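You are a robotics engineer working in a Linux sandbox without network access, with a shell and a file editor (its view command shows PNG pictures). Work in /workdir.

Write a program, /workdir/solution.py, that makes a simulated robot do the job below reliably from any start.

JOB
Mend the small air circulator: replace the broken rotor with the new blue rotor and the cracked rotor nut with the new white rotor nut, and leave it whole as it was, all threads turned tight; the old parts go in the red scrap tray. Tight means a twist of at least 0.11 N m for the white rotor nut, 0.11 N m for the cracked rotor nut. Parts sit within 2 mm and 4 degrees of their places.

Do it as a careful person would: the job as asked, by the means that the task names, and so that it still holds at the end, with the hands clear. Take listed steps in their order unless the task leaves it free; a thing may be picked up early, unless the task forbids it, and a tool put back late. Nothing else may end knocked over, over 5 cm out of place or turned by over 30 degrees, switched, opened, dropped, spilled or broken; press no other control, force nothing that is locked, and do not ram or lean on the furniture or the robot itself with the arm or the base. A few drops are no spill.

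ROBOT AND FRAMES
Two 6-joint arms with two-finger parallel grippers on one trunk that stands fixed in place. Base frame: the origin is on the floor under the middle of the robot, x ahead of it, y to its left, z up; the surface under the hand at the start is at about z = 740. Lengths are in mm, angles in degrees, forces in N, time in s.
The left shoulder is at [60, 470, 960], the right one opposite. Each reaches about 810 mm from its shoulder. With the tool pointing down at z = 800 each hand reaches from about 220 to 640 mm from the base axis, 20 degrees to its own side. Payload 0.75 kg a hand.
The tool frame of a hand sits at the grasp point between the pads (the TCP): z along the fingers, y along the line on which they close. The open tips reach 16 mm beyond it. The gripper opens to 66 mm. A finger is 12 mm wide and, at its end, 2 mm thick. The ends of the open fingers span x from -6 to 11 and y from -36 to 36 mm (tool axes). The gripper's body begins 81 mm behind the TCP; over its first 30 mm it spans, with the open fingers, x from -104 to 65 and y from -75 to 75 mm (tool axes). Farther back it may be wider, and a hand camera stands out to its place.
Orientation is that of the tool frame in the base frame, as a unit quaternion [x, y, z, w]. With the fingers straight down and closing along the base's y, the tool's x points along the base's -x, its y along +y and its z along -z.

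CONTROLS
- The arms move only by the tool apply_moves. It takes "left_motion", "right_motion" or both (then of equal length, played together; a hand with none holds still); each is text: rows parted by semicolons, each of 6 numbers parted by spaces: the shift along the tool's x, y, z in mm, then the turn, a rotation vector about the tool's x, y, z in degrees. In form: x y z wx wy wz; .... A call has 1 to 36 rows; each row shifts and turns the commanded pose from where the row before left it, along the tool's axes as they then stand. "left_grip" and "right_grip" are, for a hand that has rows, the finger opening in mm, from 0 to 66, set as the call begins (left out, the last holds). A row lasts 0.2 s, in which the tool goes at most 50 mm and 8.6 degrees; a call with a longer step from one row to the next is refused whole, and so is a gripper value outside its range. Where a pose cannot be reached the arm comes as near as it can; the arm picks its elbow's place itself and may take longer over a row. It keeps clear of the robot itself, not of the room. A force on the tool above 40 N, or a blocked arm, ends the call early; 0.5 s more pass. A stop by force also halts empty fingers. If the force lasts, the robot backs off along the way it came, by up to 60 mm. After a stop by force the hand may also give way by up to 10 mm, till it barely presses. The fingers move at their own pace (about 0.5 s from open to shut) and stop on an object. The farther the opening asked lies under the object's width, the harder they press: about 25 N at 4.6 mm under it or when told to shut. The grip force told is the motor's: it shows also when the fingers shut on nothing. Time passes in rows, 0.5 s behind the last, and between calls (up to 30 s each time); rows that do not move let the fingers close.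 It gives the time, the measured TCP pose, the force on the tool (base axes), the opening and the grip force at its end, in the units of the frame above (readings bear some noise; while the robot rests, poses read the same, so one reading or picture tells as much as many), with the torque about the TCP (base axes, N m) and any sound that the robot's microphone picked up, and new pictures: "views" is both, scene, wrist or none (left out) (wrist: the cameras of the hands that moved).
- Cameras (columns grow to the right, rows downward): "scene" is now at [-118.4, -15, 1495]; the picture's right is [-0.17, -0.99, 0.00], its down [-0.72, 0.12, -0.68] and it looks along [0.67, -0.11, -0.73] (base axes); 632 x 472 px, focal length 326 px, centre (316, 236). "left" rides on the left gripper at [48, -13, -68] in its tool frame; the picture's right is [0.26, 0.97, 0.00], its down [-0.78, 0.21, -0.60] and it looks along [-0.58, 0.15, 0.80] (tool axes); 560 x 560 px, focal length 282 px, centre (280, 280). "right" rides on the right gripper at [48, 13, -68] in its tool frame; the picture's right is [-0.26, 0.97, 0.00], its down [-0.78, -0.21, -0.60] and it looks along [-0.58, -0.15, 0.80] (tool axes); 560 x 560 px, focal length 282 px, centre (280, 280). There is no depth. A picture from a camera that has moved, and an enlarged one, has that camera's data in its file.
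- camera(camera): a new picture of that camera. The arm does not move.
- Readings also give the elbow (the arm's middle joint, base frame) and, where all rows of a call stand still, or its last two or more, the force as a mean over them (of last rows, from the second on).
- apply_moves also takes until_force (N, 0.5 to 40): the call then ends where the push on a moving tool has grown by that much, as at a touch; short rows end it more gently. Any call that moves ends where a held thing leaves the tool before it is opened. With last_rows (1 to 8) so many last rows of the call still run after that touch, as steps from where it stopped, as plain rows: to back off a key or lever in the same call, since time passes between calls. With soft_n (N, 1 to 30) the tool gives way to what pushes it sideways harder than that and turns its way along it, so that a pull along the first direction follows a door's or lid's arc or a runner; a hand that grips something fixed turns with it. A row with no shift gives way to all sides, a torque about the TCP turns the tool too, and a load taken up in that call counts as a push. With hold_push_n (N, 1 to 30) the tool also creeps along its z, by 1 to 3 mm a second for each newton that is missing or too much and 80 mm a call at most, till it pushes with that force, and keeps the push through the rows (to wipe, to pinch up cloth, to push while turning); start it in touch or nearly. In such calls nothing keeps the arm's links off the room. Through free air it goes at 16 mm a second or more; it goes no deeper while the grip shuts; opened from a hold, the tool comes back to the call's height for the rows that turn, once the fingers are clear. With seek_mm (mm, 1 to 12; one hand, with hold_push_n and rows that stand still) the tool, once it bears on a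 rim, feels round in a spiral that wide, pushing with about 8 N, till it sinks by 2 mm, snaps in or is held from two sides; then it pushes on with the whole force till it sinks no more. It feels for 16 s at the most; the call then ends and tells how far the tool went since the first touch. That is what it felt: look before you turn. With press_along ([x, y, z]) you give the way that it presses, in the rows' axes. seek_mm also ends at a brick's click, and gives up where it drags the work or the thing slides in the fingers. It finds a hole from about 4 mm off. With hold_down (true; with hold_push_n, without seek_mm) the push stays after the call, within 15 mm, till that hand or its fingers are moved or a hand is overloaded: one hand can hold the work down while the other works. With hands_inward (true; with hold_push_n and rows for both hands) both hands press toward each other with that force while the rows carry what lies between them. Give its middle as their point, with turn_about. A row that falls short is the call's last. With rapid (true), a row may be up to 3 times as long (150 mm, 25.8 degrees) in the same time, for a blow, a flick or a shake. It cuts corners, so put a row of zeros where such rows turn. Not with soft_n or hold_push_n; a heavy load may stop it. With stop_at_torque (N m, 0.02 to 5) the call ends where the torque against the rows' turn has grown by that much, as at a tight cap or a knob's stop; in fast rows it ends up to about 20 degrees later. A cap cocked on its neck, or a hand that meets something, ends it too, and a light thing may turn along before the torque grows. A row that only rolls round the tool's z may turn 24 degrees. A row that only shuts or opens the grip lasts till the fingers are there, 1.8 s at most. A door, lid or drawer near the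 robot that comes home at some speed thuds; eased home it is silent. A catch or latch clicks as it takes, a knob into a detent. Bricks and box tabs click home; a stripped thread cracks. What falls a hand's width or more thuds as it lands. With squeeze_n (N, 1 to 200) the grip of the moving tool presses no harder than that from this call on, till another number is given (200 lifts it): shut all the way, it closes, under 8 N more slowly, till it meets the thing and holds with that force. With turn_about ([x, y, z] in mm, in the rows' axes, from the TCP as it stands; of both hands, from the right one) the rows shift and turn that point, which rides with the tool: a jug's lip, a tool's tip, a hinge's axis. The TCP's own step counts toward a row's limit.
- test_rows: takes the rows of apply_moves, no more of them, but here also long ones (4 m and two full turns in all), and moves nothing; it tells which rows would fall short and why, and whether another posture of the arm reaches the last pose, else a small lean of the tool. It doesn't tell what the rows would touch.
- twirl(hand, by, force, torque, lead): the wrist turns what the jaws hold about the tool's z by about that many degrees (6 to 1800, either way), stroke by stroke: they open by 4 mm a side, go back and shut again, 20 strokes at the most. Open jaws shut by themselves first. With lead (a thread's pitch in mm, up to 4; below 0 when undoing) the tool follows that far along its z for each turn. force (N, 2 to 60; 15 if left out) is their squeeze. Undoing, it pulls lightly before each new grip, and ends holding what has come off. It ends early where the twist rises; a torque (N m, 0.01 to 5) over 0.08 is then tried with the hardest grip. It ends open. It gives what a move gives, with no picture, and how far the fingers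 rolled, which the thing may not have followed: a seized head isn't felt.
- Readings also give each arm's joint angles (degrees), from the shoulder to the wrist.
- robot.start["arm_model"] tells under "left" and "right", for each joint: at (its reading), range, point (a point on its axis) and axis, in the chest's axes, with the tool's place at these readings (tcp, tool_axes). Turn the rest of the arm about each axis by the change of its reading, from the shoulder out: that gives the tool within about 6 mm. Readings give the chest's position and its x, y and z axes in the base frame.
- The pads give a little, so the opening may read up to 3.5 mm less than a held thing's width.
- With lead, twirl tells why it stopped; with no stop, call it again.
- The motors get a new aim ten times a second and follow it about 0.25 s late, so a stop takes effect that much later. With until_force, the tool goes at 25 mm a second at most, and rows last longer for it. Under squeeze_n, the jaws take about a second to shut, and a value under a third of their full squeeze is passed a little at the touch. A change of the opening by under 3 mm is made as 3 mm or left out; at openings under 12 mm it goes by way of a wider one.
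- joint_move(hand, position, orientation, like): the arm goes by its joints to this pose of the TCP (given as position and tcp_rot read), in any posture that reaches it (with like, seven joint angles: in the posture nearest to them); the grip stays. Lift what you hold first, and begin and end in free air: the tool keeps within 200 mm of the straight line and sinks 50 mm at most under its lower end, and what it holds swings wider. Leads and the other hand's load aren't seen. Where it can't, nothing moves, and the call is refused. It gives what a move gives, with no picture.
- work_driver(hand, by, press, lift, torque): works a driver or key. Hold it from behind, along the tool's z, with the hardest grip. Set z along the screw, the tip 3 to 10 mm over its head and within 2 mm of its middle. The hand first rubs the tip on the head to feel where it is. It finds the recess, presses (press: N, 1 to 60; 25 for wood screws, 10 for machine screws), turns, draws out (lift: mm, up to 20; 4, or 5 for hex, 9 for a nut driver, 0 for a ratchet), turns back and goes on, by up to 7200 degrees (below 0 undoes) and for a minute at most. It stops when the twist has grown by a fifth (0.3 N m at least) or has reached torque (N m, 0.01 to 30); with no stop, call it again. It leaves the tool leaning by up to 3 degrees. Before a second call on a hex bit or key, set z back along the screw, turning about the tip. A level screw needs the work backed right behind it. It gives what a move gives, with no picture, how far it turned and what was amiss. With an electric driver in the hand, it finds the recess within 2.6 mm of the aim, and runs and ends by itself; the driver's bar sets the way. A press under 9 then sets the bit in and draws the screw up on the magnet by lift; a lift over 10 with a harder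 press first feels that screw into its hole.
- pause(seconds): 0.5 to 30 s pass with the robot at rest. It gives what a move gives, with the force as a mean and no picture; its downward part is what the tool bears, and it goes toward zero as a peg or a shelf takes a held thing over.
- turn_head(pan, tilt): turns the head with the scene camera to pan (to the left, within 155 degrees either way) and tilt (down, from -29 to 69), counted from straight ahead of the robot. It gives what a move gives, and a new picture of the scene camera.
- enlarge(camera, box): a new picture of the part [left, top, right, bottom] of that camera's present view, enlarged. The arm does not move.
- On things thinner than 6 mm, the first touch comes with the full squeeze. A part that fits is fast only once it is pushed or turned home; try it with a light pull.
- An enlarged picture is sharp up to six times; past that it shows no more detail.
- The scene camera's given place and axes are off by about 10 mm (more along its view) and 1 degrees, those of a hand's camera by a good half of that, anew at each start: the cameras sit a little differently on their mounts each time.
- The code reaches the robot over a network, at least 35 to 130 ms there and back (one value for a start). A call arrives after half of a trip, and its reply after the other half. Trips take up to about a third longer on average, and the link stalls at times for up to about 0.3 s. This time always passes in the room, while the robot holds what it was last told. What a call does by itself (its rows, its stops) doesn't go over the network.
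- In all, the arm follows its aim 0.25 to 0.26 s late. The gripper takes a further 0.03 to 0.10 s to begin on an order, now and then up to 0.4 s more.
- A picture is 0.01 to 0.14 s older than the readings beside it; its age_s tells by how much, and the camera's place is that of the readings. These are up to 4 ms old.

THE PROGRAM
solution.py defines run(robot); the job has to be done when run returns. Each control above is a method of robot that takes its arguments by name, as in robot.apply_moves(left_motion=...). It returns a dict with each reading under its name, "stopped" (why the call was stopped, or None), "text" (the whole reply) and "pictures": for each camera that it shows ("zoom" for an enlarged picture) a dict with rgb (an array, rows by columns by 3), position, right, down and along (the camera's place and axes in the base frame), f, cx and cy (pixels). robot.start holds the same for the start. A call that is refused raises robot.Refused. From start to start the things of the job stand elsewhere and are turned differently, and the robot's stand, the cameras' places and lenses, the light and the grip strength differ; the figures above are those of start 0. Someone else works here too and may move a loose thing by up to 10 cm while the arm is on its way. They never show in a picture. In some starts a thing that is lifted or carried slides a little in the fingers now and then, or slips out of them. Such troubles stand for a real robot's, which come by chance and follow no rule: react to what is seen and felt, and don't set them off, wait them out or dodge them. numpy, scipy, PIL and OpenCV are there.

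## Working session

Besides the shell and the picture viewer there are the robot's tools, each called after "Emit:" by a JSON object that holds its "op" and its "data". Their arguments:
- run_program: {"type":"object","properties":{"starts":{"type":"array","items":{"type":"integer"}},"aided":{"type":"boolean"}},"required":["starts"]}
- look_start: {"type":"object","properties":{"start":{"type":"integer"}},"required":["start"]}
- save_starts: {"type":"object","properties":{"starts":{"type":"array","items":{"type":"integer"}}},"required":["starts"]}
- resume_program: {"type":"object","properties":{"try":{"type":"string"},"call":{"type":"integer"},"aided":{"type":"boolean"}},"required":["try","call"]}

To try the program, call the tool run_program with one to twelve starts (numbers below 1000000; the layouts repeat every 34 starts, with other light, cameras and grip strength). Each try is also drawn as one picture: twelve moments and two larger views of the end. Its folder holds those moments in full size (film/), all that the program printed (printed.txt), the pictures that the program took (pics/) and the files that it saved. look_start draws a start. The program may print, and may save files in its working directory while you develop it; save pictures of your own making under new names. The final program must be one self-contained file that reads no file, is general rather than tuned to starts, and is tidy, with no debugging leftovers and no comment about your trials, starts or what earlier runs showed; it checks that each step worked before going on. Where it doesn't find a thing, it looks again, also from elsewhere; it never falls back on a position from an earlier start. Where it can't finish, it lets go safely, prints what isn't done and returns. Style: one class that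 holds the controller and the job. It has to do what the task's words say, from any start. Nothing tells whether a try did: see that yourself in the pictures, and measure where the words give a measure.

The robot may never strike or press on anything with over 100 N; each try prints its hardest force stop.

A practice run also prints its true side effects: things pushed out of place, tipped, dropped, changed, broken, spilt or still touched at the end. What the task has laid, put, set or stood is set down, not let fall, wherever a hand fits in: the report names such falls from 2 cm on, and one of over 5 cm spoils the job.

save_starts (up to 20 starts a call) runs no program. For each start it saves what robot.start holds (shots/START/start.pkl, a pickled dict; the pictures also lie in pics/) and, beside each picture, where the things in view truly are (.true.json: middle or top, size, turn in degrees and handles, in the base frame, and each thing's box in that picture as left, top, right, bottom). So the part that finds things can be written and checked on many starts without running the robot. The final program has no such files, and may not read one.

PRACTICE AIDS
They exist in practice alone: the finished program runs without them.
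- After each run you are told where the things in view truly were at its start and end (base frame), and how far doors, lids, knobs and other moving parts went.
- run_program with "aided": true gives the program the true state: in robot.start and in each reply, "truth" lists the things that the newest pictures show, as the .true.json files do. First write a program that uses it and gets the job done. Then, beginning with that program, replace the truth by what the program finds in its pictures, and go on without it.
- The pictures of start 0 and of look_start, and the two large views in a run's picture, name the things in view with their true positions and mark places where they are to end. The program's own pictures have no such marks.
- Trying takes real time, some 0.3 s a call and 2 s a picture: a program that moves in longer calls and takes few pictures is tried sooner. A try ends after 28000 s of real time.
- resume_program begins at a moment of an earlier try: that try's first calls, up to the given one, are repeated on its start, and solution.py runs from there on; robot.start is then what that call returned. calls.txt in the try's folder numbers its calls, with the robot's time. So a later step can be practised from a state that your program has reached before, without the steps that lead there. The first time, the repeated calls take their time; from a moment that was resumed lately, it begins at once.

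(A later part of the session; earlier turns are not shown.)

Emit:
{"op": "run_program", "data": {"starts": [0,5,9,12], "aided": true}}

```text
start 0: the program ran to its end; ended at 641 s after 437 calls; force stops 0; side effects: sf nut is still touched; picture: runs/041_start0/film.png
truly, at the start (base frame, mm): blue rotor middle [520.0, -61.0, 763.0], turned -90.0 degrees; front guard middle [470.0, -235.0, 864.0], turned -90.0 degrees; white rotor nut middle [326.0, -233.0, 758.0], turned 18.0 degrees; guard pin middle [470.0, -143.0, 854.0], turned -90.0 degrees; guard pin middle [470.0, -327.0, 854.0], turned -90.0 degrees; broken rotor middle [463.0, -238.0, 835.0], turned -90.0 degrees; cracked rotor nut middle [470.0, -235.0, 858.0], turned -90.0 degrees; red scrap tray top [450.0, 119.0, 753.0], turned -90.0 degrees; small fan body middle [470.0, -235.0, 804.0], turned -90.0 degrees; red scrap tray middle [450.0, 119.0, 760.0], turned -90.0 degrees; fan parts board middle [450.0, -170.0, 750.0], turned -90.0 degrees
truly, at the end (base frame, mm): blue rotor middle [472.0, -237.0, 835.0], turned -85.0 degrees; front guard middle [447.0, -655.0, 761.0], turned -89.0 degrees; white rotor nut middle [471.0, -235.0, 921.0], turned 38.0 degrees; guard pin middle [340.0, -420.0, 762.0], turned -84.0 degrees; guard pin middle [340.0, -480.0, 762.0], turned -96.0 degrees; broken rotor middle [476.0, 110.0, 767.0], turned -31.0 degrees; cracked rotor nut middle [373.0, 116.0, 762.0], turned -77.0 degrees; red scrap tray top [450.0, 119.0, 753.0], turned -90.0 degrees; small fan body middle [471.0, -234.0, 804.0], turned -89.0 degrees; fan parts board middle [450.0, -170.0, 750.0], turned -90.0 degrees; small air circulator leaflet middle [754.0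, -249.0, 873.0], turned -91.0 degrees; red scrap tray middle [450.0, 119.0, 760.0], turned -90.0 degrees

start 5: the program ran to its end; ended at 1002 s after 726 calls; force stops 0; side effects: none; picture: runs/041_start5/film.png
truly, at the start (base frame, mm): blue rotor middle [520.0, 39.0, 763.0], turned -90.0 degrees; front guard middle [470.0, -135.0, 864.0], turned -90.0 degrees; white rotor nut middle [303.0, -200.0, 758.0], turned 144.0 degrees; guard pin middle [470.0, -43.0, 854.0], turned -90.0 degrees; guard pin middle [470.0, -227.0, 854.0], turned -90.0 degrees; broken rotor middle [463.0, -138.0, 835.0], turned -90.0 degrees; cracked rotor nut middle [470.0, -135.0, 858.0], turned -90.0 degrees; red scrap tray top [450.0, 219.0, 753.0], turned -90.0 degrees; small fan body middle [470.0, -135.0, 804.0], turned -90.0 degrees; red scrap tray middle [450.0, 219.0, 760.0], turned -90.0 degrees; fan parts board middle [450.0, -70.0, 750.0], turned -90.0 degrees
truly, at the end (base frame, mm): blue rotor middle [466.0, -137.0, 835.0], turned -127.0 degrees; front guard middle [449.0, -556.0, 761.0], turned -92.0 degrees; white rotor nut middle [468.0, -134.0, 863.0], turned 77.0 degrees; broken rotor middle [475.0, 208.0, 767.0], turned -36.0 degrees; cracked rotor nut middle [374.0, 215.0, 762.0], turned -70.0 degrees; red scrap tray top [450.0, 219.0, 753.0], turned -90.0 degrees; small fan body middle [468.0, -134.0, 804.0], turned -88.0 degrees; fan parts board middle [450.0, -70.0, 750.0], turned -90.0 degrees; small air circulator leaflet middle [751.0, -91.0, 873.0], turned -91.0 degrees; red scrap tray middle [450.0, 219.0, 760.0], turned -90.0 degrees

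start 9: the program ran to its end; ended at 400 s after 251 calls; force stops 0; side effects: none; picture: runs/041_start9/film.png
truly, at the start (base frame, mm): blue rotor middle [470.0, -11.0, 763.0], turned -90.0 degrees; front guard middle [420.0, -185.0, 864.0], turned -90.0 degrees; white rotor nut middle [427.0, -346.0, 758.0], turned 66.0 degrees; guard pin middle [420.0, -93.0, 854.0], turned -90.0 degrees; guard pin middle [420.0, -277.0, 854.0], turned -90.0 degrees; broken rotor middle [413.0, -188.0, 835.0], turned -90.0 degrees; red scrap tray top [400.0, 169.0, 753.0], turned -90.0 degrees; small fan body middle [420.0, -185.0, 804.0], turned -90.0 degrees; fan parts board middle [400.0, -120.0, 750.0], turned -90.0 degrees; red scrap tray middle [400.0, 169.0, 760.0], turned -90.0 degrees; small air circulator leaflet middle [708.0, -196.0, 873.0], turned -97.0 degrees
truly, at the end (base frame, mm): blue rotor middle [470.0, -11.0, 763.0], turned -90.0 degrees; front guard middle [399.0, -605.0, 761.0], turned -90.0 degrees; white rotor nut middle [427.0, -346.0, 758.0], turned 66.0 degrees; guard pin middle [290.0, -370.0, 762.0], turned -57.0 degrees; guard pin middle [290.0, -430.0, 762.0], turned -79.0 degrees; broken rotor middle [413.0, -188.0, 835.0], turned -92.0 degrees; cracked rotor nut middle [324.0, 167.0, 762.0], turned 18.0 degrees; red scrap tray top [400.0, 169.0, 753.0], turned -90.0 degrees; small fan body middle [421.0, -185.0, 804.0], turned -90.0 degrees; fan parts board middle [400.0, -120.0, 750.0], turned -90.0 degrees; red scrap tray middle [400.0, 169.0, 760.0], turned -90.0 degrees

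start 12: the program ran to its end; ended at 646 s after 499 calls; force stops 0; side effects: sf body was pushed out of place; sf nut is still touched; picture: runs/041_start12/film.png
truly, at the start (base frame, mm): blue rotor middle [570.0, -61.0, 763.0], turned -90.0 degrees; front guard middle [520.0, -235.0, 864.0], turned -90.0 degrees; white rotor nut middle [499.0, -397.0, 758.0], turned -98.0 degrees; guard pin middle [520.0, -143.0, 854.0], turned -90.0 degrees; guard pin middle [520.0, -327.0, 854.0], turned -90.0 degrees; broken rotor middle [513.0, -238.0, 835.0], turned -90.0 degrees; cracked rotor nut middle [520.0, -235.0, 858.0], turned -90.0 degrees; red scrap tray top [500.0, 119.0, 753.0], turned -90.0 degrees; red scrap tray middle [500.0, 119.0, 760.0], turned -90.0 degrees; fan parts board middle [500.0, -170.0, 750.0], turned -90.0 degrees; small fan body middle [520.0, -235.0, 804.0], turned -90.0 degrees
truly, at the end (base frame, mm): blue rotor middle [516.0, -239.0, 870.0], turned -116.0 degrees; front guard middle [499.0, -654.0, 761.0], turned -90.0 degrees; white rotor nut middle [517.0, -236.0, 899.0], turned -84.0 degrees; guard pin middle [390.0, -420.0, 762.0], turned -73.0 degrees; guard pin middle [391.0, -480.0, 762.0], turned -92.0 degrees; broken rotor middle [521.0, 112.0, 767.0], turned -40.0 degrees; cracked rotor nut middle [423.0, 116.0, 762.0], turned 8.0 degrees; red scrap tray top [500.0, 119.0, 753.0], turned -90.0 degrees; small fan body middle [517.0, -236.0, 839.0], turned -90.0 degrees; fan parts board middle [500.0, -170.0, 750.0], turned -90.0 degrees; small air circulator leaflet middle [797.0, -272.0, 873.0], turned -95.0 degrees; red scrap tray middle [500.0, 119.0, 760.0], turned -90.0 degrees
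```

```bash
cd /workdir && for d in runs/041_*; do echo == $d; grep -E '^##|SETBACK|While|STOP|GAVE|Error|NO[LH]|real' $d/out.txt | sed 's/^\(## [0-9]*\).*/\1/' | cut -c1-170 | tr '\n' ' '; echo; done
```

```text
== runs/041_start0
## 0 ## 1 ## 2   SETBACK 141 [] While drawing the second guard pin: the guard pin doesn't come loose. ## 3 ## 4    300 NOLOC fan h64 s0.52 o1 [ 1.6  1.3 -0.1] y-23.2 t0.2 T [1, 1, 0] y1 t0 ## 5    330 NOHOLD cracked rotor nut h8 s0.22 o0 d [ 0.  0. -0.] [0. 0. 0.] [-98.4 352.7  34. ] y-84.0 t0.1 T [-97, 351, 33] y13 t0 ## 6 ## 7    385 NOLOC fan h67 s0.48 o1 [1.5 1.3 0.4] y8.1 t0.2 T [1, 1, 0] y1 t0   SETBACK 385 [] While fitting the blue rotor: the fan isn't seen where it should be.    388 NOLOC fan h69 s0.54 o0 [1.4 1.4 0.2] y1.1 t0.0 T [1, 1, 0] y1 t0   SETBACK 388 [] While fitting the blue rotor: the fan isn't seen where it should be. ## 8    420 NOHOLD white rotor nut h15 s0.27 o1 d [-0.  0. -0.] [0. 0. 0.] [  3.1   0.2 124.9] y19.3 t0.2 T [3, 0, 124] y128 t0   SETBACK 420 [] While setting the white nut on the shaft: the white rotor nut isn't seen in the fingers.    425 NOHOLD white rotor nut h16 s0.30 o2 d [-0.  0. -0.] [0. 0. 0.] [  1.7   0.2 124.6] y19.3 t0.5 T [2, 0, 124] y128 t0   SETBACK 425 [] While setting the white nut on the shaft: the white rotor nut isn't seen in the fingers.    430 NOHOLD white rotor nut h19 s0.36 o3 d [-0.  0. -0.] [0. 0. 0.] [  3.1   0.7 125.5] y19.3 t0.2 T [3, 1, 125] y128 t0   SETBACK 430 [] While setting the white nut on the shaft: the white rotor nut isn't seen in the fingers.    435 NOHOLD white rotor nut h17 s0.31 o2 d [-0.  0. -0.] [0. 0. 0.] [  1.6   0.4 124.7] y19.4 t0.3 T [2, 0, 124] y128 t0   SETBACK 435 [] While setting the white nut on the shaft: the white rotor nut isn't seen in the fingers.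 GAVE UP real time 916 cpu 17 
== runs/041_start12
## 0 ## 1 ## 2 ## 3 ## 4 ## 5    224 NOHOLD cracked rotor nut h10 s0.21 o1 d [-0. -0.  0.] [0. 0. 0.] [-97.  351.6  35.3] y-88.7 t0.3 T [-97, 351, 34] y98 t0 ## 6 ## 7 ## 8   SETBACK 462 [] While setting the white nut on the shaft: the white rotor nut doesn't go into its place.    485 NOLOC fan h24 s0.24 o1 [  3.2 -11.3   0.5] y2.4 t0.1 T [-2, 1, 15] y2 t0   SETBACK 485 [] While setting the white nut on the shaft: the fan isn't seen where it should be.    491 NOLOC fan h25 s0.25 o1 [  0.6 -11.9   0.6] y2.2 t0.2 T [-4, -2, 13] y2 t0   SETBACK 491 [] While setting the white nut on the shaft: the fan isn't seen where it should be.    497 NOLOC fan h28 s0.28 o0 [ -0.8 -11.1   0.3] y1.0 t0.2 T [-4, -2, 11] y1 t0   SETBACK 497 [] While setting the white nut on the shaft: the fan isn't seen where it should be. GAVE UP real time 711 cpu 18 
== runs/041_start5
## 0 ## 1 ## 2 ## 3 ## 4 ## 5    265 NOHOLD cracked rotor nut h4 s0.09 o1 d [-0. -0. -0.] [0. 0. 0.] [-96.  350.4  34.1] y-89.7 t0.3 T [-97, 350, 33] y20 t1 ## 6 ## 7 ## 8 ## 9   STOP 382 apply_moves stopped in row 5 (right hand): the torque grew by the amount asked; the commanded pose is now the measured one ## 10   SETBACK 472 [] While tightening the white nut: the white nut doesn't get tight.   SETBACK 554 [] While tightening the white nut: the white nut doesn't get tight.   SETBACK 637 [] While tightening the white nut: the white nut doesn't get tight.   SETBACK 726 [] While tightening the white nut: the white nut doesn't get tight. GAVE UP real time 1076 cpu 26 
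== runs/041_start9
## 0 ## 1 ## 2 ## 3 ## 4 ## 5    234 NOHOLD cracked rotor nut h5 s0.11 o2 d [-0. -0.  0.] [0. 0. 0.] [-95.8 352.5  35.2] y-88.8 t0.4 T [-96, 352, 34] y108 t0 ## 6   STOP 248 apply_moves stopped in row 6 (right hand): the held thing left the tool; the commanded pose is now the measured one   SETBACK 248 [('broken rotor', '[-7, -3, 72] y-2 t0')] While putting the broken rotor in the tray: the broken rotor slipped out of the fingers.   SETBACK 251 [] While putting the broken rotor in the tray: neither hand can get at the broken rotor.   SETBACK 251 [] While putting the broken rotor in the tray: neither hand can get at the broken rotor.   SETBACK 251 [] While putting the broken rotor in the tray: neither hand can get at the broken rotor. GAVE UP real time 442 cpu 17 
```

```bash
cd /workdir && wc -l src/*.py dev/*.py && cat src/head.py && cat src/motion.py
```

```text
   224 src/head.py
   366 src/job.py
   234 src/motion.py
   199 src/parts.py
   301 src/vision.py
    14 dev/a1.py
    27 dev/a2.py
    18 dev/a3.py
     4 dev/a4.py
    12 dev/a5.py
    23 dev/a6.py
    25 dev/a7.py
    44 dev/ba.py
    52 dev/ba2.py
    39 dev/base.py
    75 dev/core0.py
    17 dev/e1.py
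    24 dev/e2.py
    30 dev/e3.py
    19 dev/e4.py
    25 dev/e5.py
    21 dev/e6.py
    95 dev/fan0.py
    62 dev/fing.py
    31 dev/g1.py
    36 dev/geo.py
    28 dev/kin.py
    21 dev/lag.py
    15 dev/lay.py
    16 dev/logger.py
    13 dev/off.py
    27 dev/rep.py
     7 dev/sub.py
     8 dev/t.py
    26 dev/t_head.py
   109 dev/tail.py
    11 dev/tl.py
    33 dev/vis0.py
    25 dev/x1.py
    18 dev/x2.py
    17 dev/x3.py
    18 dev/x4.py
    17 dev/x5.py
    11 dev/x6.py
    23 dev/x7.py
    16 dev/x8.py
    12 dev/y1.py
    26 dev/y2.py
    28 dev/y3.py
  2542 total
"""Mend the small air circulator: exchange its rotor and rotor nut, and close it again.

Places are given in the work frame: its origin is on the parts board under the fan's
shaft, its axes run along the board's edges. Each arm is calibrated against the fan
with its own camera, and every part is measured in the hand before it is fitted.
"""
from functools import partial
from types import SimpleNamespace

import cv2
import numpy as np
from numpy.linalg import inv, norm
from scipy.spatial.transform import Rotation

# The arms: the six joints in use, their friction and sag (degrees) and stiffness (N mm / degree).
JOINTS = [0, 1, 3, 4, 5, 6]
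FRICTION = np.array([0.25, 0.55, 0.55, 0.1, 0.15, 0.25])
SAG = np.array([0, -0.92, -0.6, 0, 0, 0])
SAG_PER_REACH = np.array([0, -0.0027, -0.0005, 0, 0, 0])
STIFFNESS = np.array([750, 4600, 3950, 180, 650, 180])
# Calibration: the camera on the hand (6), the joint offsets (6) and the arm's mount (6).
FIT_SPREAD = np.array([6, 6, 6, 0.7, 0.7, 0.7, 1, 1, 1, 3, 3, 3, 18, 18, 8, 1, 1, 1])
VIEW_NOISE = np.array([0.2, 0.2, 0.2, 0.06, 0.06, 0.06])
BOARD_HEIGHT = 749
HOVER = 35
UP = np.array([0.0, 0.0, 1.0])

# Colours, as weights on the white-balanced red, green and blue, and on the redness regardless of shade.
WHITE = np.array([1, 1, 1, 0]) / 3
DARK = -WHITE
ORANGE = np.array([1.0, 0, -1, 0])
BLUE = -ORANGE
TEAL = np.array([-1.0, 1, 0, 0])
YELLOW = np.array([0, 1.0, -1, 0])
RED = np.array([0, 0, 0, 1.0])

# The hand, in the tool's frame: one finger's edges and hull (from its pad), and corners of the body.
FINGER_EDGES = np.array([[[8.35, 1.18, 15.88], [13.77, 11.19, -9.43]],
                         [[5.95, 0.35, 16.42], [-1.98, 0.12, 15.69]],
                         [[-1.5, 0.16, 15.85], [-15.85, 3.72, -27.81]]])
FINGER_HULL = np.array([[-3, -0.3, 17.5], [9.5, -0.3, 17.5], [10, 4, 17.5], [-24, 4, -50], [27, 6, -50],
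                        [27, 55, -45], [-24, 55, -45]])
FINGER_CORNERS = np.array([[11, 3, 16], [-6, 3, 16], [14, 12, -10], [20, 25, -35], [-18, 25, -35]])
BODY_CORNERS = np.array([[30, 75, -81], [-30, 75, -81], [30, 40, -81], [-30, 40, -81], [-65, 25, -81],
                         [-106, 25, -81], [66, 26, -62], [45, 26, -58]])

# The work place. Bulk is given as upright cylinders: x, y, radius, top.
BOARD = np.array([[-183.8, -308.8], [143.8, 438.8]])
HOLDERS = np.array([[-130.0, -185, 0], [-130, -245, 0]])
TRAY = (129, 80)
GUARD_REST = np.array([-20.0, -420, -9])
LUGS = np.array([[0.0, -92, 0], [0, 92, 0]])
FAN_BULK = np.array([[0, 0, 84, 112], [0, -92, 14, 118], [0, 92, 14, 118], [-90, 0, 14, 85], [90, 0, 14, 85]])

THREAD_PITCH, THREAD_LENGTH = 1.0, 6.1

# Outlooks for calibrating: the place looked at, heading from the arm's bearing, lean, distance.
RIGHT_OUTLOOKS = [(60 * UP, 0, 20, 200), (60 * UP, 70, 20, 150), (60 * UP, -70, 20, 150),
                  (136 * UP, -70, 5, 55), (136 * UP, 70, 5, 55), (136 * UP, 0, 30, 55),
                  (HOLDERS[1], 0, 5, 55), (HOLDERS[1], 70, 0, 55), (HOLDERS[1], -70, 0, 55)]
LEFT_OUTLOOKS = [(np.array([-60, 100, 60.0]), 0, 20, 200), (60 * UP, 0, 35, 200), (np.array([-60, 100, 60.0]), 40, 15, 150),
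                 (136 * UP, 0, 45, 60)]

# Turned parts, as (radius, height) over their foot, and the corners of one rotor blade.
PIN = [(1.56, 0), (2.82, 2.1), (2.82, 11), (7, 11), (7, 21.3), (8.5, 21.3), (8.5, 23), (5, 24.5)]
NUT = [(12.6, 0), (12.6, 12.9), (10, 16.3), (4, 17.8)]
BLADE = np.array([[u, v, 9.1 + 0.33 * v] for u, v in
                  [(24, -10.1), (46.3, -18.6), (60, -10.75), (62.5, 7.7), (51, 22.3), (24, 12.2)]])


def frame(position=(0, 0, 0), rotation=np.eye(3)):
    pose = np.eye(4)
    pose[:3, :3] = rotation
    pose[:3, 3] = position
    return pose


def spin(degrees):
    return cv2.Rodrigues(np.radians(np.asarray(degrees, float)))[0]


def nudge(step):
    """The pose for a shift in mm and a rotation vector in degrees."""
    return frame(step[:3], spin(step[3:6]))


def step_of(pose):
    return np.r_[pose[:3, 3], Rotation.from_matrix(pose[:3, :3]).as_rotvec(degrees=True)]


def carry(pose, points):
    return np.asarray(points, float) @ pose[:3, :3].T + pose[:3, 3]


def bearing(vector):
    return np.degrees(np.arctan2(vector[1], vector[0]))


def along(heading):
    return np.array([np.cos(np.radians(heading)), np.sin(np.radians(heading)), 0])


def aim(position, heading, lean=0):
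    """A tool pose with the fingers down, leaning and looking toward the heading."""
    return frame(position, spin([0, 0, heading]) @ spin([0, -lean, 0]) @ np.diag([-1.0, 1, -1]))


def shifted(pose, shift):
    return frame(shift) @ pose


def upright(place, turn=0):
    return frame(place, spin(turn * UP))


def turn_of(pose):
    return bearing(pose[:3, 0])


def wrapped(angle):
    return (angle + 180) % 360 - 180


def mirrored(points):
    return np.vstack([points, points * [1, -1, 1]])


def slopes(function, x):
    """The value of a function and its numerical Jacobian."""
    value = function(x)
    return value, np.array([(function(x + 1e-3 * unit) - value) / 1e-3 for unit in np.eye(len(x))]).T


# An outline has one row for each edge point: place, tangent, outward direction, colour inside.
def ring(centre, radius, colour, count=32):
    angles = np.arange(count) * 2 * np.pi / count
    out = np.c_[np.cos(angles), np.sin(angles), np.zeros(count)]
    return np.c_[centre + radius * out, np.cross(UP, out), out, np.tile(colour, (count, 1))]


def edge(start, end, out, colour, count):
    start, end = np.asarray(start, float), np.asarray(end, float)
    places = start + np.outer((np.arange(count) + 0.5) / count, end - start)
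    return np.c_[places, np.tile(np.r_[(end - start) / norm(end - start), out, colour], (count, 1))]


def rectangle(centre, halves, colour, count):
    rows = []
    for k in range(4):
        out = along(90 * k)
        middle, side = centre + out * halves[k % 2], np.cross(UP, out) * halves[1 - k % 2] * 0.82
        rows.append(edge(middle - side, middle + side, out, colour, count))
    return np.vstack(rows)


def placed(pose, outline):
    rotation = pose[:3, :3].T
    return np.c_[carry(pose, outline[:, :3]), outline[:, 3:6] @ rotation, outline[:, 6:9] @ rotation, outline[:, 9:]]


def far_side(outline, eye):
    return outline[((outline[:, :3] - eye) * outline[:, 6:9]).sum(1) > 0]


def silhouette(profile, colour, eye):
    """The outline of an upright turned part as seen from the eye."""
    profile = np.array(profile, float)
    rows = [ring(UP * height, radius, colour, int(16 + 2 * radius)) for radius, height in profile]
    for (r0, z0), (r1, z1) in zip(profile, profile[1:]):
        cosine = (r0 + (r1 - r0) * (eye[2] - z0) / max(z1 - z0, 1e-3)) / max(norm(eye[:2]), 1e-3)
        for side in (1, -1) if z1 - z0 > 2 and abs(cosine) < 0.98 else ():
            out = along(bearing(eye) + side * np.degrees(np.arccos(cosine)))
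            rows.append(edge(out * r0 + UP * z0, out * r1 + UP * z1, out, colour, int(z1 - z0)))
    rows = np.vstack(rows)
    heights = np.union1d(profile[:, 1], np.arange(profile[0, 1], profile[-1, 1], 0.5))
    rays = rows[:, :3] - eye
    crossings = eye[:2] + rays[:, None, :2] * ((heights - eye[2]) / rays[:, 2:])[..., None]
    return rows[(norm(crossings, axis=2) > np.interp(heights, profile[:, 1], profile[:, 0]) - 0.03).all(1)]


def rotor_outline(colour, eye):
    """Five blades, less what the hub hides of them, and the bore."""
    blade = np.vstack([edge(a, b, np.cross(b - a, UP) / norm(b - a), colour, int(norm(b - a) / 3.5))
                       for a, b in zip(BLADE, BLADE[1:])])
    rows = np.vstack([placed(upright(0, 72 * k), blade) for k in range(5)])
    rays = rows[:, :3] - eye
    rows = rows[norm(eye[:2] + rays[:, :2] * (28 - eye[2]) / rays[:, 2:], axis=1) > 19]
    return np.vstack([rows, ring(28 * UP, 3.05, DARK - 0.5 * colour, 24)])


def rim_outline(height, bore):
    """The outer edge of the fan's or the guard's rim, with the ends and holes of both lugs."""
    rim = ring(height * UP, 82, WHITE, 120)
    rows = [rim[np.abs(rim[:, 0]) > 14]]
    for lug in LUGS:
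        end = lug * 101 / 92 + height * UP
        rows += [ring(lug + height * UP, bore, DARK, 20), edge(end - [7, 0, 0], end + [7, 0, 0], lug / 92, WHITE, 5)]
    return np.vstack(rows)


def holder_outline(eye):
    return np.vstack([ring(12 * UP, 3.3, DARK, 24), rectangle(12 * UP, (11.06, 11.06), ORANGE + WHITE, 10)])


def tray_outline(eye):
    return rectangle(14 * UP, TRAY, RED, 20)


class Setback(Exception):
    """A step of the job did not work."""


class Mender:
    """The controller of both arms, and the job."""

    def __init__(self, robot):
        self.robot = robot
        self.now = robot.start
        self.origin = np.array([0.0, 0.0, BOARD_HEIGHT])
        self.arms = [self.make_arm("left", 1), self.make_arm("right", -1)]
        self.left, self.right = self.arms
        self.greys, self.sound, self.head_error = {}, "", np.eye(4)
        self.make_parts()

    # ------------------------------------------------------------------ kinematics

    def make_arm(self, name, side):
        model = self.now["arm_model"][name]
        axes, points = np.array(model["axis"])[JOINTS], np.array(model["point"])[JOINTS]
        shoulder = np.r_[points[0, :2], points[1, 2]]
        tool_axes = Rotation.from_matrix(np.transpose(model["tool_axes"])).as_matrix()
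        lens = Rotation.from_euler("ZYX", [90 - side * 14.87, 0, -36.62], degrees=True).as_matrix()
        arm = SimpleNamespace(
            name=name, side=side, at=np.array(model["at"])[JOINTS], limits=np.array(model["range"])[JOINTS],
            axes=axes / norm(axes, axis=1)[:, None], points=points - shoulder,
            shoulder=shoulder + np.round(self.now["chest position"]),
            tool=frame(model["tcp"] - shoulder, tool_axes), lens=frame([47.7, -side * 13.5, -68.4], lens),
            fit=np.zeros(18), doubt=np.diag(FIT_SPREAD ** 2), views=[], sag=SAG.copy(), held=None, in_step=False)
        self.read_arm(arm)
        arm.command = self.aim_for(arm, arm.q)
        return arm

    @staticmethod
    def forward(arm, q, jacobian=False):
        """The tool's pose from the shoulder; on request also its change for each degree of a joint."""
        pose, axes, points = np.eye(4), [], []
        for axis, point, turn in zip(arm.axes, arm.points, q - arm.at):
            axes.append(pose[:3, :3] @ axis)
            points.append(carry(pose, point))
            rotation = spin(axis * turn)
            pose = pose @ frame(point - rotation @ point, rotation)
        pose = pose @ arm.tool
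        if jacobian:
            return pose, np.vstack([np.radians(np.cross(axes, pose[:3, 3] - points)).T, np.transpose(axes)])
        return pose

    def inverse(self, arm, goal, q):
        for _ in range(40):
            pose, jacobian = self.forward(arm, q, True)
            error = np.r_[goal[:3, 3] - pose[:3, 3], step_of(goal @ inv(pose))[3:]]
            change = np.linalg.solve(jacobian, error)
            largest = np.abs(change).max()
            q = q + change * min(1, 15 / (largest + 1e-9))
            q[2] = max(q[2], 12)
            if largest < 0.01:
                return q
        return None

    def read_arm(self, arm):
        """Take the joints from the last reply; its tool pose tells them more finely than its angles."""
        angles = np.array(self.now[arm.name + "_joint angles"])[JOINTS]
        pose = frame(self.now[arm.name + "_position"] - arm.shoulder,
                     Rotation.from_quat(self.now[arm.name + "_tcp_rot"]).as_matrix())
        fine = self.inverse(arm, pose, angles)
        arm.q = fine if fine is not None and np.abs(fine - angles).max() < 0.6 else angles
        arm.gap = self.now[arm.name + "_finger_gap"]

    def mount(self, arm, fit=None):
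        return frame(arm.shoulder - self.origin) @ nudge((arm.fit if fit is None else fit)[12:])

    def tool(self, arm, q=None, fit=None):
        """Where the tool truly is, in the work frame."""
        q, fit = arm.q if q is None else q, arm.fit if fit is None else fit
        return self.mount(arm, fit) @ self.forward(arm, q + fit[6:12])

    @staticmethod
    def lens(arm, fit):
        return shifted(arm.lens, fit[:3]) @ frame(rotation=spin(fit[3:6]))

    def azimuth(self, arm, place):
        return bearing(place - self.mount(arm)[:3, 3])

    def joints_for(self, arm, pose):
        """The joint angles that put the tool at this pose, or None where the arm can't reach it well."""
        goal = inv(self.mount(arm)) @ pose
        wrist = carry(goal, [0, 0, -200])
        if not 190 < norm(wrist) < 594:
            return None
        q = np.array([bearing(wrist), 15, 80, 0, 70, 0])
        q[5] = bearing(self.forward(arm, q)[:3, :3].T @ goal[:3, 0]) * np.sign(arm.axes[5] @ arm.tool[:3, 2])
        q = self.inverse(arm, goal, q)
        if q is None:
            return None
        q = q - arm.fit[6:12]
        return q if (q > arm.limits[:, 0] + 4).all() and (q < arm.limits[:, 1] - 4).all() else None

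    # ------------------------------------------------------------------ moving

    def call(self, control, **arguments):
        reply = getattr(self.robot, control)(**arguments)
        self.sound = reply.get("heard") or self.sound
        if "left_position" in reply:
            self.now = reply
            for arm in self.arms:
                self.read_arm(arm)
        return reply

    def aim_for(self, arm, q):
        """The command under which the soft joints would rest at these angles, friction aside."""
        return q + arm.sag + SAG_PER_REACH * (norm(self.forward(arm, q)[:2, 3]) - 450)

    def play(self, arm, commands, grip=None, **options):
        """Command these joint angles, one a row. Tells whether all rows ran."""
        if grip is not None:
            options[arm.name + "_grip"] = float(grip)
        for first in range(0, len(commands), 36):
            batch = commands[first:first + 36]
            poses = [self.forward(arm, q) for q in [arm.command, *batch]]
            rows = [" ".join("%.3f" % v for v in step_of(inv(a) @ b)) for a, b in zip(poses, poses[1:])]
            arm.command = batch[-1]
            stopped = self.call("apply_moves", **{arm.name + "_motion": ";".join(rows)}, **options)["stopped"]
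            if stopped:
                arm.command, arm.in_step = arm.q, False
            if arm.held and (arm.gap < arm.held.width - 4 or "left the tool" in (stopped or "")):
                part, arm.held = arm.held, None
                part.state, part.pose = "missing", self.tool(arm) @ part.in_hand
                raise Setback("the %s slipped out of the fingers" % part.name)
            if stopped:
                return False
        return True

    def regain_command(self, arm):
        """After a stop the commanded pose is only roughly known; in free air, give an absolute one."""
        if not arm.in_step:
            pose = shifted(self.forward(arm, arm.command), arm.shoulder)
            self.call("joint_move", hand=arm.name, position=pose[:3, 3].tolist(),
                      orientation=Rotation.from_matrix(pose[:3, :3]).as_quat().tolist())
            arm.in_step = True

    def move(self, arm, pose, pace=22, free=True, **options):
        """Go straight to the pose, leading each joint by its sag and friction. Pace is in mm a row."""
        goal = self.joints_for(arm, pose)
        if goal is None:
            raise Setback("the %s arm can't reach a place it needs" % arm.name)
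        start, end = self.forward(arm, arm.q)[:3, 3], self.forward(arm, goal)[:3, 3]
        length, turn = norm(end - start), np.abs(goal - arm.q).max()
        count = int(max(2, np.sqrt(length * 12 / pace), length / pace, turn / 4) + 0.99)
        path = [arm.q]
        for share in (1 - np.cos(np.pi * np.arange(1, count + 1) / count)) / 2:
            blend = arm.q + share * (goal - arm.q)
            q = self.inverse(arm, frame(start + share * (end - start), self.forward(arm, blend)[:3, :3]), blend)
            path.append(blend if q is None else q)
        return self.follow(arm, path, free, **options)

    def follow(self, arm, path, free=False, wound=0, **options):
        """Run through these joint angles. In free air, learn the arm's sag from where it ends."""
        lead = np.clip(arm.command - self.aim_for(arm, arm.q), -FRICTION, FRICTION)
        commands = []
        for before, q in zip(path, path[1:]):
            lead = np.clip(lead + 8 * (q - before), -FRICTION, FRICTION)
            commands.append(self.aim_for(arm, q) + lead + wound)
        if not self.play(arm, self.spaced(arm, commands, 3 if options.get("rapid") else 1), **options):
            return False
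        if free and arm.in_step:
            sure = np.abs(lead) >= FRICTION
            arm.sag = arm.sag + 0.6 * sure * np.clip(path[-1] - arm.q, -0.8, 0.8) * [0, 1, 1, 0, 0, 0]
        return True

    def spaced(self, arm, commands, haste=1):
        """Put in further rows wherever a step would be too long for one."""
        rows, last = [], arm.command
        for q in commands:
            step = step_of(inv(self.forward(arm, last)) @ self.forward(arm, q))
            rows.extend(np.linspace(last, q, int(max(norm(step[:3]) / 42, norm(step[3:]) / 7.5) / haste) + 2)[1:])
            last = q
        return rows

    def travel(self, arm, pose, **options):
        """Rise to a safe height, cross over, and come down to the pose."""
        here = self.tool(arm)
        height = (140 if self.guard.state == "fitted" else 118) + 22 + (arm.held.grip + 16 if arm.held else 16)
        if norm((pose - here)[:2, 3]) < 25 and abs(wrapped(turn_of(pose) - turn_of(here))) < 20:
            height = min(height, max(here[2, 3], pose[2, 3]))
        if here[2, 3] < height - 8:
            self.move(arm, self.raised(arm, here, height), free=False)
        self.regain_command(arm)
        stops = [self.raised(arm, pose, height), pose] if pose[2, 3] < height - 8 else [pose]
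        if not all(self.move(arm, stop, **options) for stop in stops):
            raise Setback("the %s arm was stopped on its way" % arm.name)

    def rise(self, arm, distance, **options):
        here = self.tool(arm)
        self.move(arm, self.raised(arm, here, here[2, 3] + distance), free=False, **options)

    def raised(self, arm, pose, height):
        """The pose brought to this height, leaning outward as far as the reach needs."""
        place = np.r_[pose[:2, 3], height]
        hinge = along(self.azimuth(arm, place) - 90)
        for lean in range(0, 41, 2):
            high = frame(place, spin(hinge * lean) @ pose[:3, :3])
            if self.joints_for(arm, high) is not None:
                break
        return high

    def levers(self, arm, point):
        """How far a point on the tool goes for a degree of each joint."""
        pose, jacobian = self.forward(arm, arm.q + arm.fit[6:12], True)
        swing = np.radians(np.cross(jacobian[3:].T, pose[:3, :3] @ point)).T
        return self.mount(arm)[:3, :3] @ (jacobian[:3] + swing)

    def winding(self, arm, point, push):
        """How far each joint's command must lead for the point to push down with this force."""
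        return -push * np.degrees(self.levers(arm, point)[2]) / STIFFNESS

    def creep(self, arm, point, goal, push=0):
        """One fine step of a point on the tool, by waist, shoulder and wrist alone.

        The other joints stay stuck in their friction, so they add no error. Gives what each joint fell short by.
        """
        change = np.zeros(6)
        used = [0, 1, 4]
        change[used] = np.linalg.solve(self.levers(arm, point)[:, used], goal - carry(self.tool(arm), point))
        lead = FRICTION * np.clip(change / [0.05, 0.1, 1, 1, 0.2, 1], -1, 1)
        wanted = arm.q + change
        self.play(arm, self.spaced(arm, [self.aim_for(arm, wanted) + lead + self.winding(arm, point, push)]))
        return (wanted - arm.q) * (np.abs(lead) >= FRICTION)

    def settle(self, arm, point, goal, slack=0.6, tries=10):
        """Bring a point on the tool to the goal in free air. Gives the sideways error that is left."""
        for _ in range(tries):
            error = carry(self.tool(arm), point) - goal
            if norm(error[:2]) < slack and abs(error[2]) < 1.2:
                break
            arm.sag = arm.sag + 0.6 * np.clip(self.creep(arm, point, goal), -0.5, 0.5) * [0, 1, 0, 0, 0, 0]
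        return norm((carry(self.tool(arm), point) - goal)[:2])

    def set_grip(self, arm, opening, **options):
        self.play(arm, [arm.command], grip=opening, **options)

    def relax(self, arm):
        """Stop pressing: command the pose that the arm has."""
        self.play(arm, self.spaced(arm, [self.aim_for(arm, arm.q)]))

    def park(self, arm):
        pose = aim(arm.shoulder - self.origin + [260, 0, 30], 0)
        if norm((self.tool(arm) - pose)[:3, 3]) > 40:
            self.travel(arm, pose)
```

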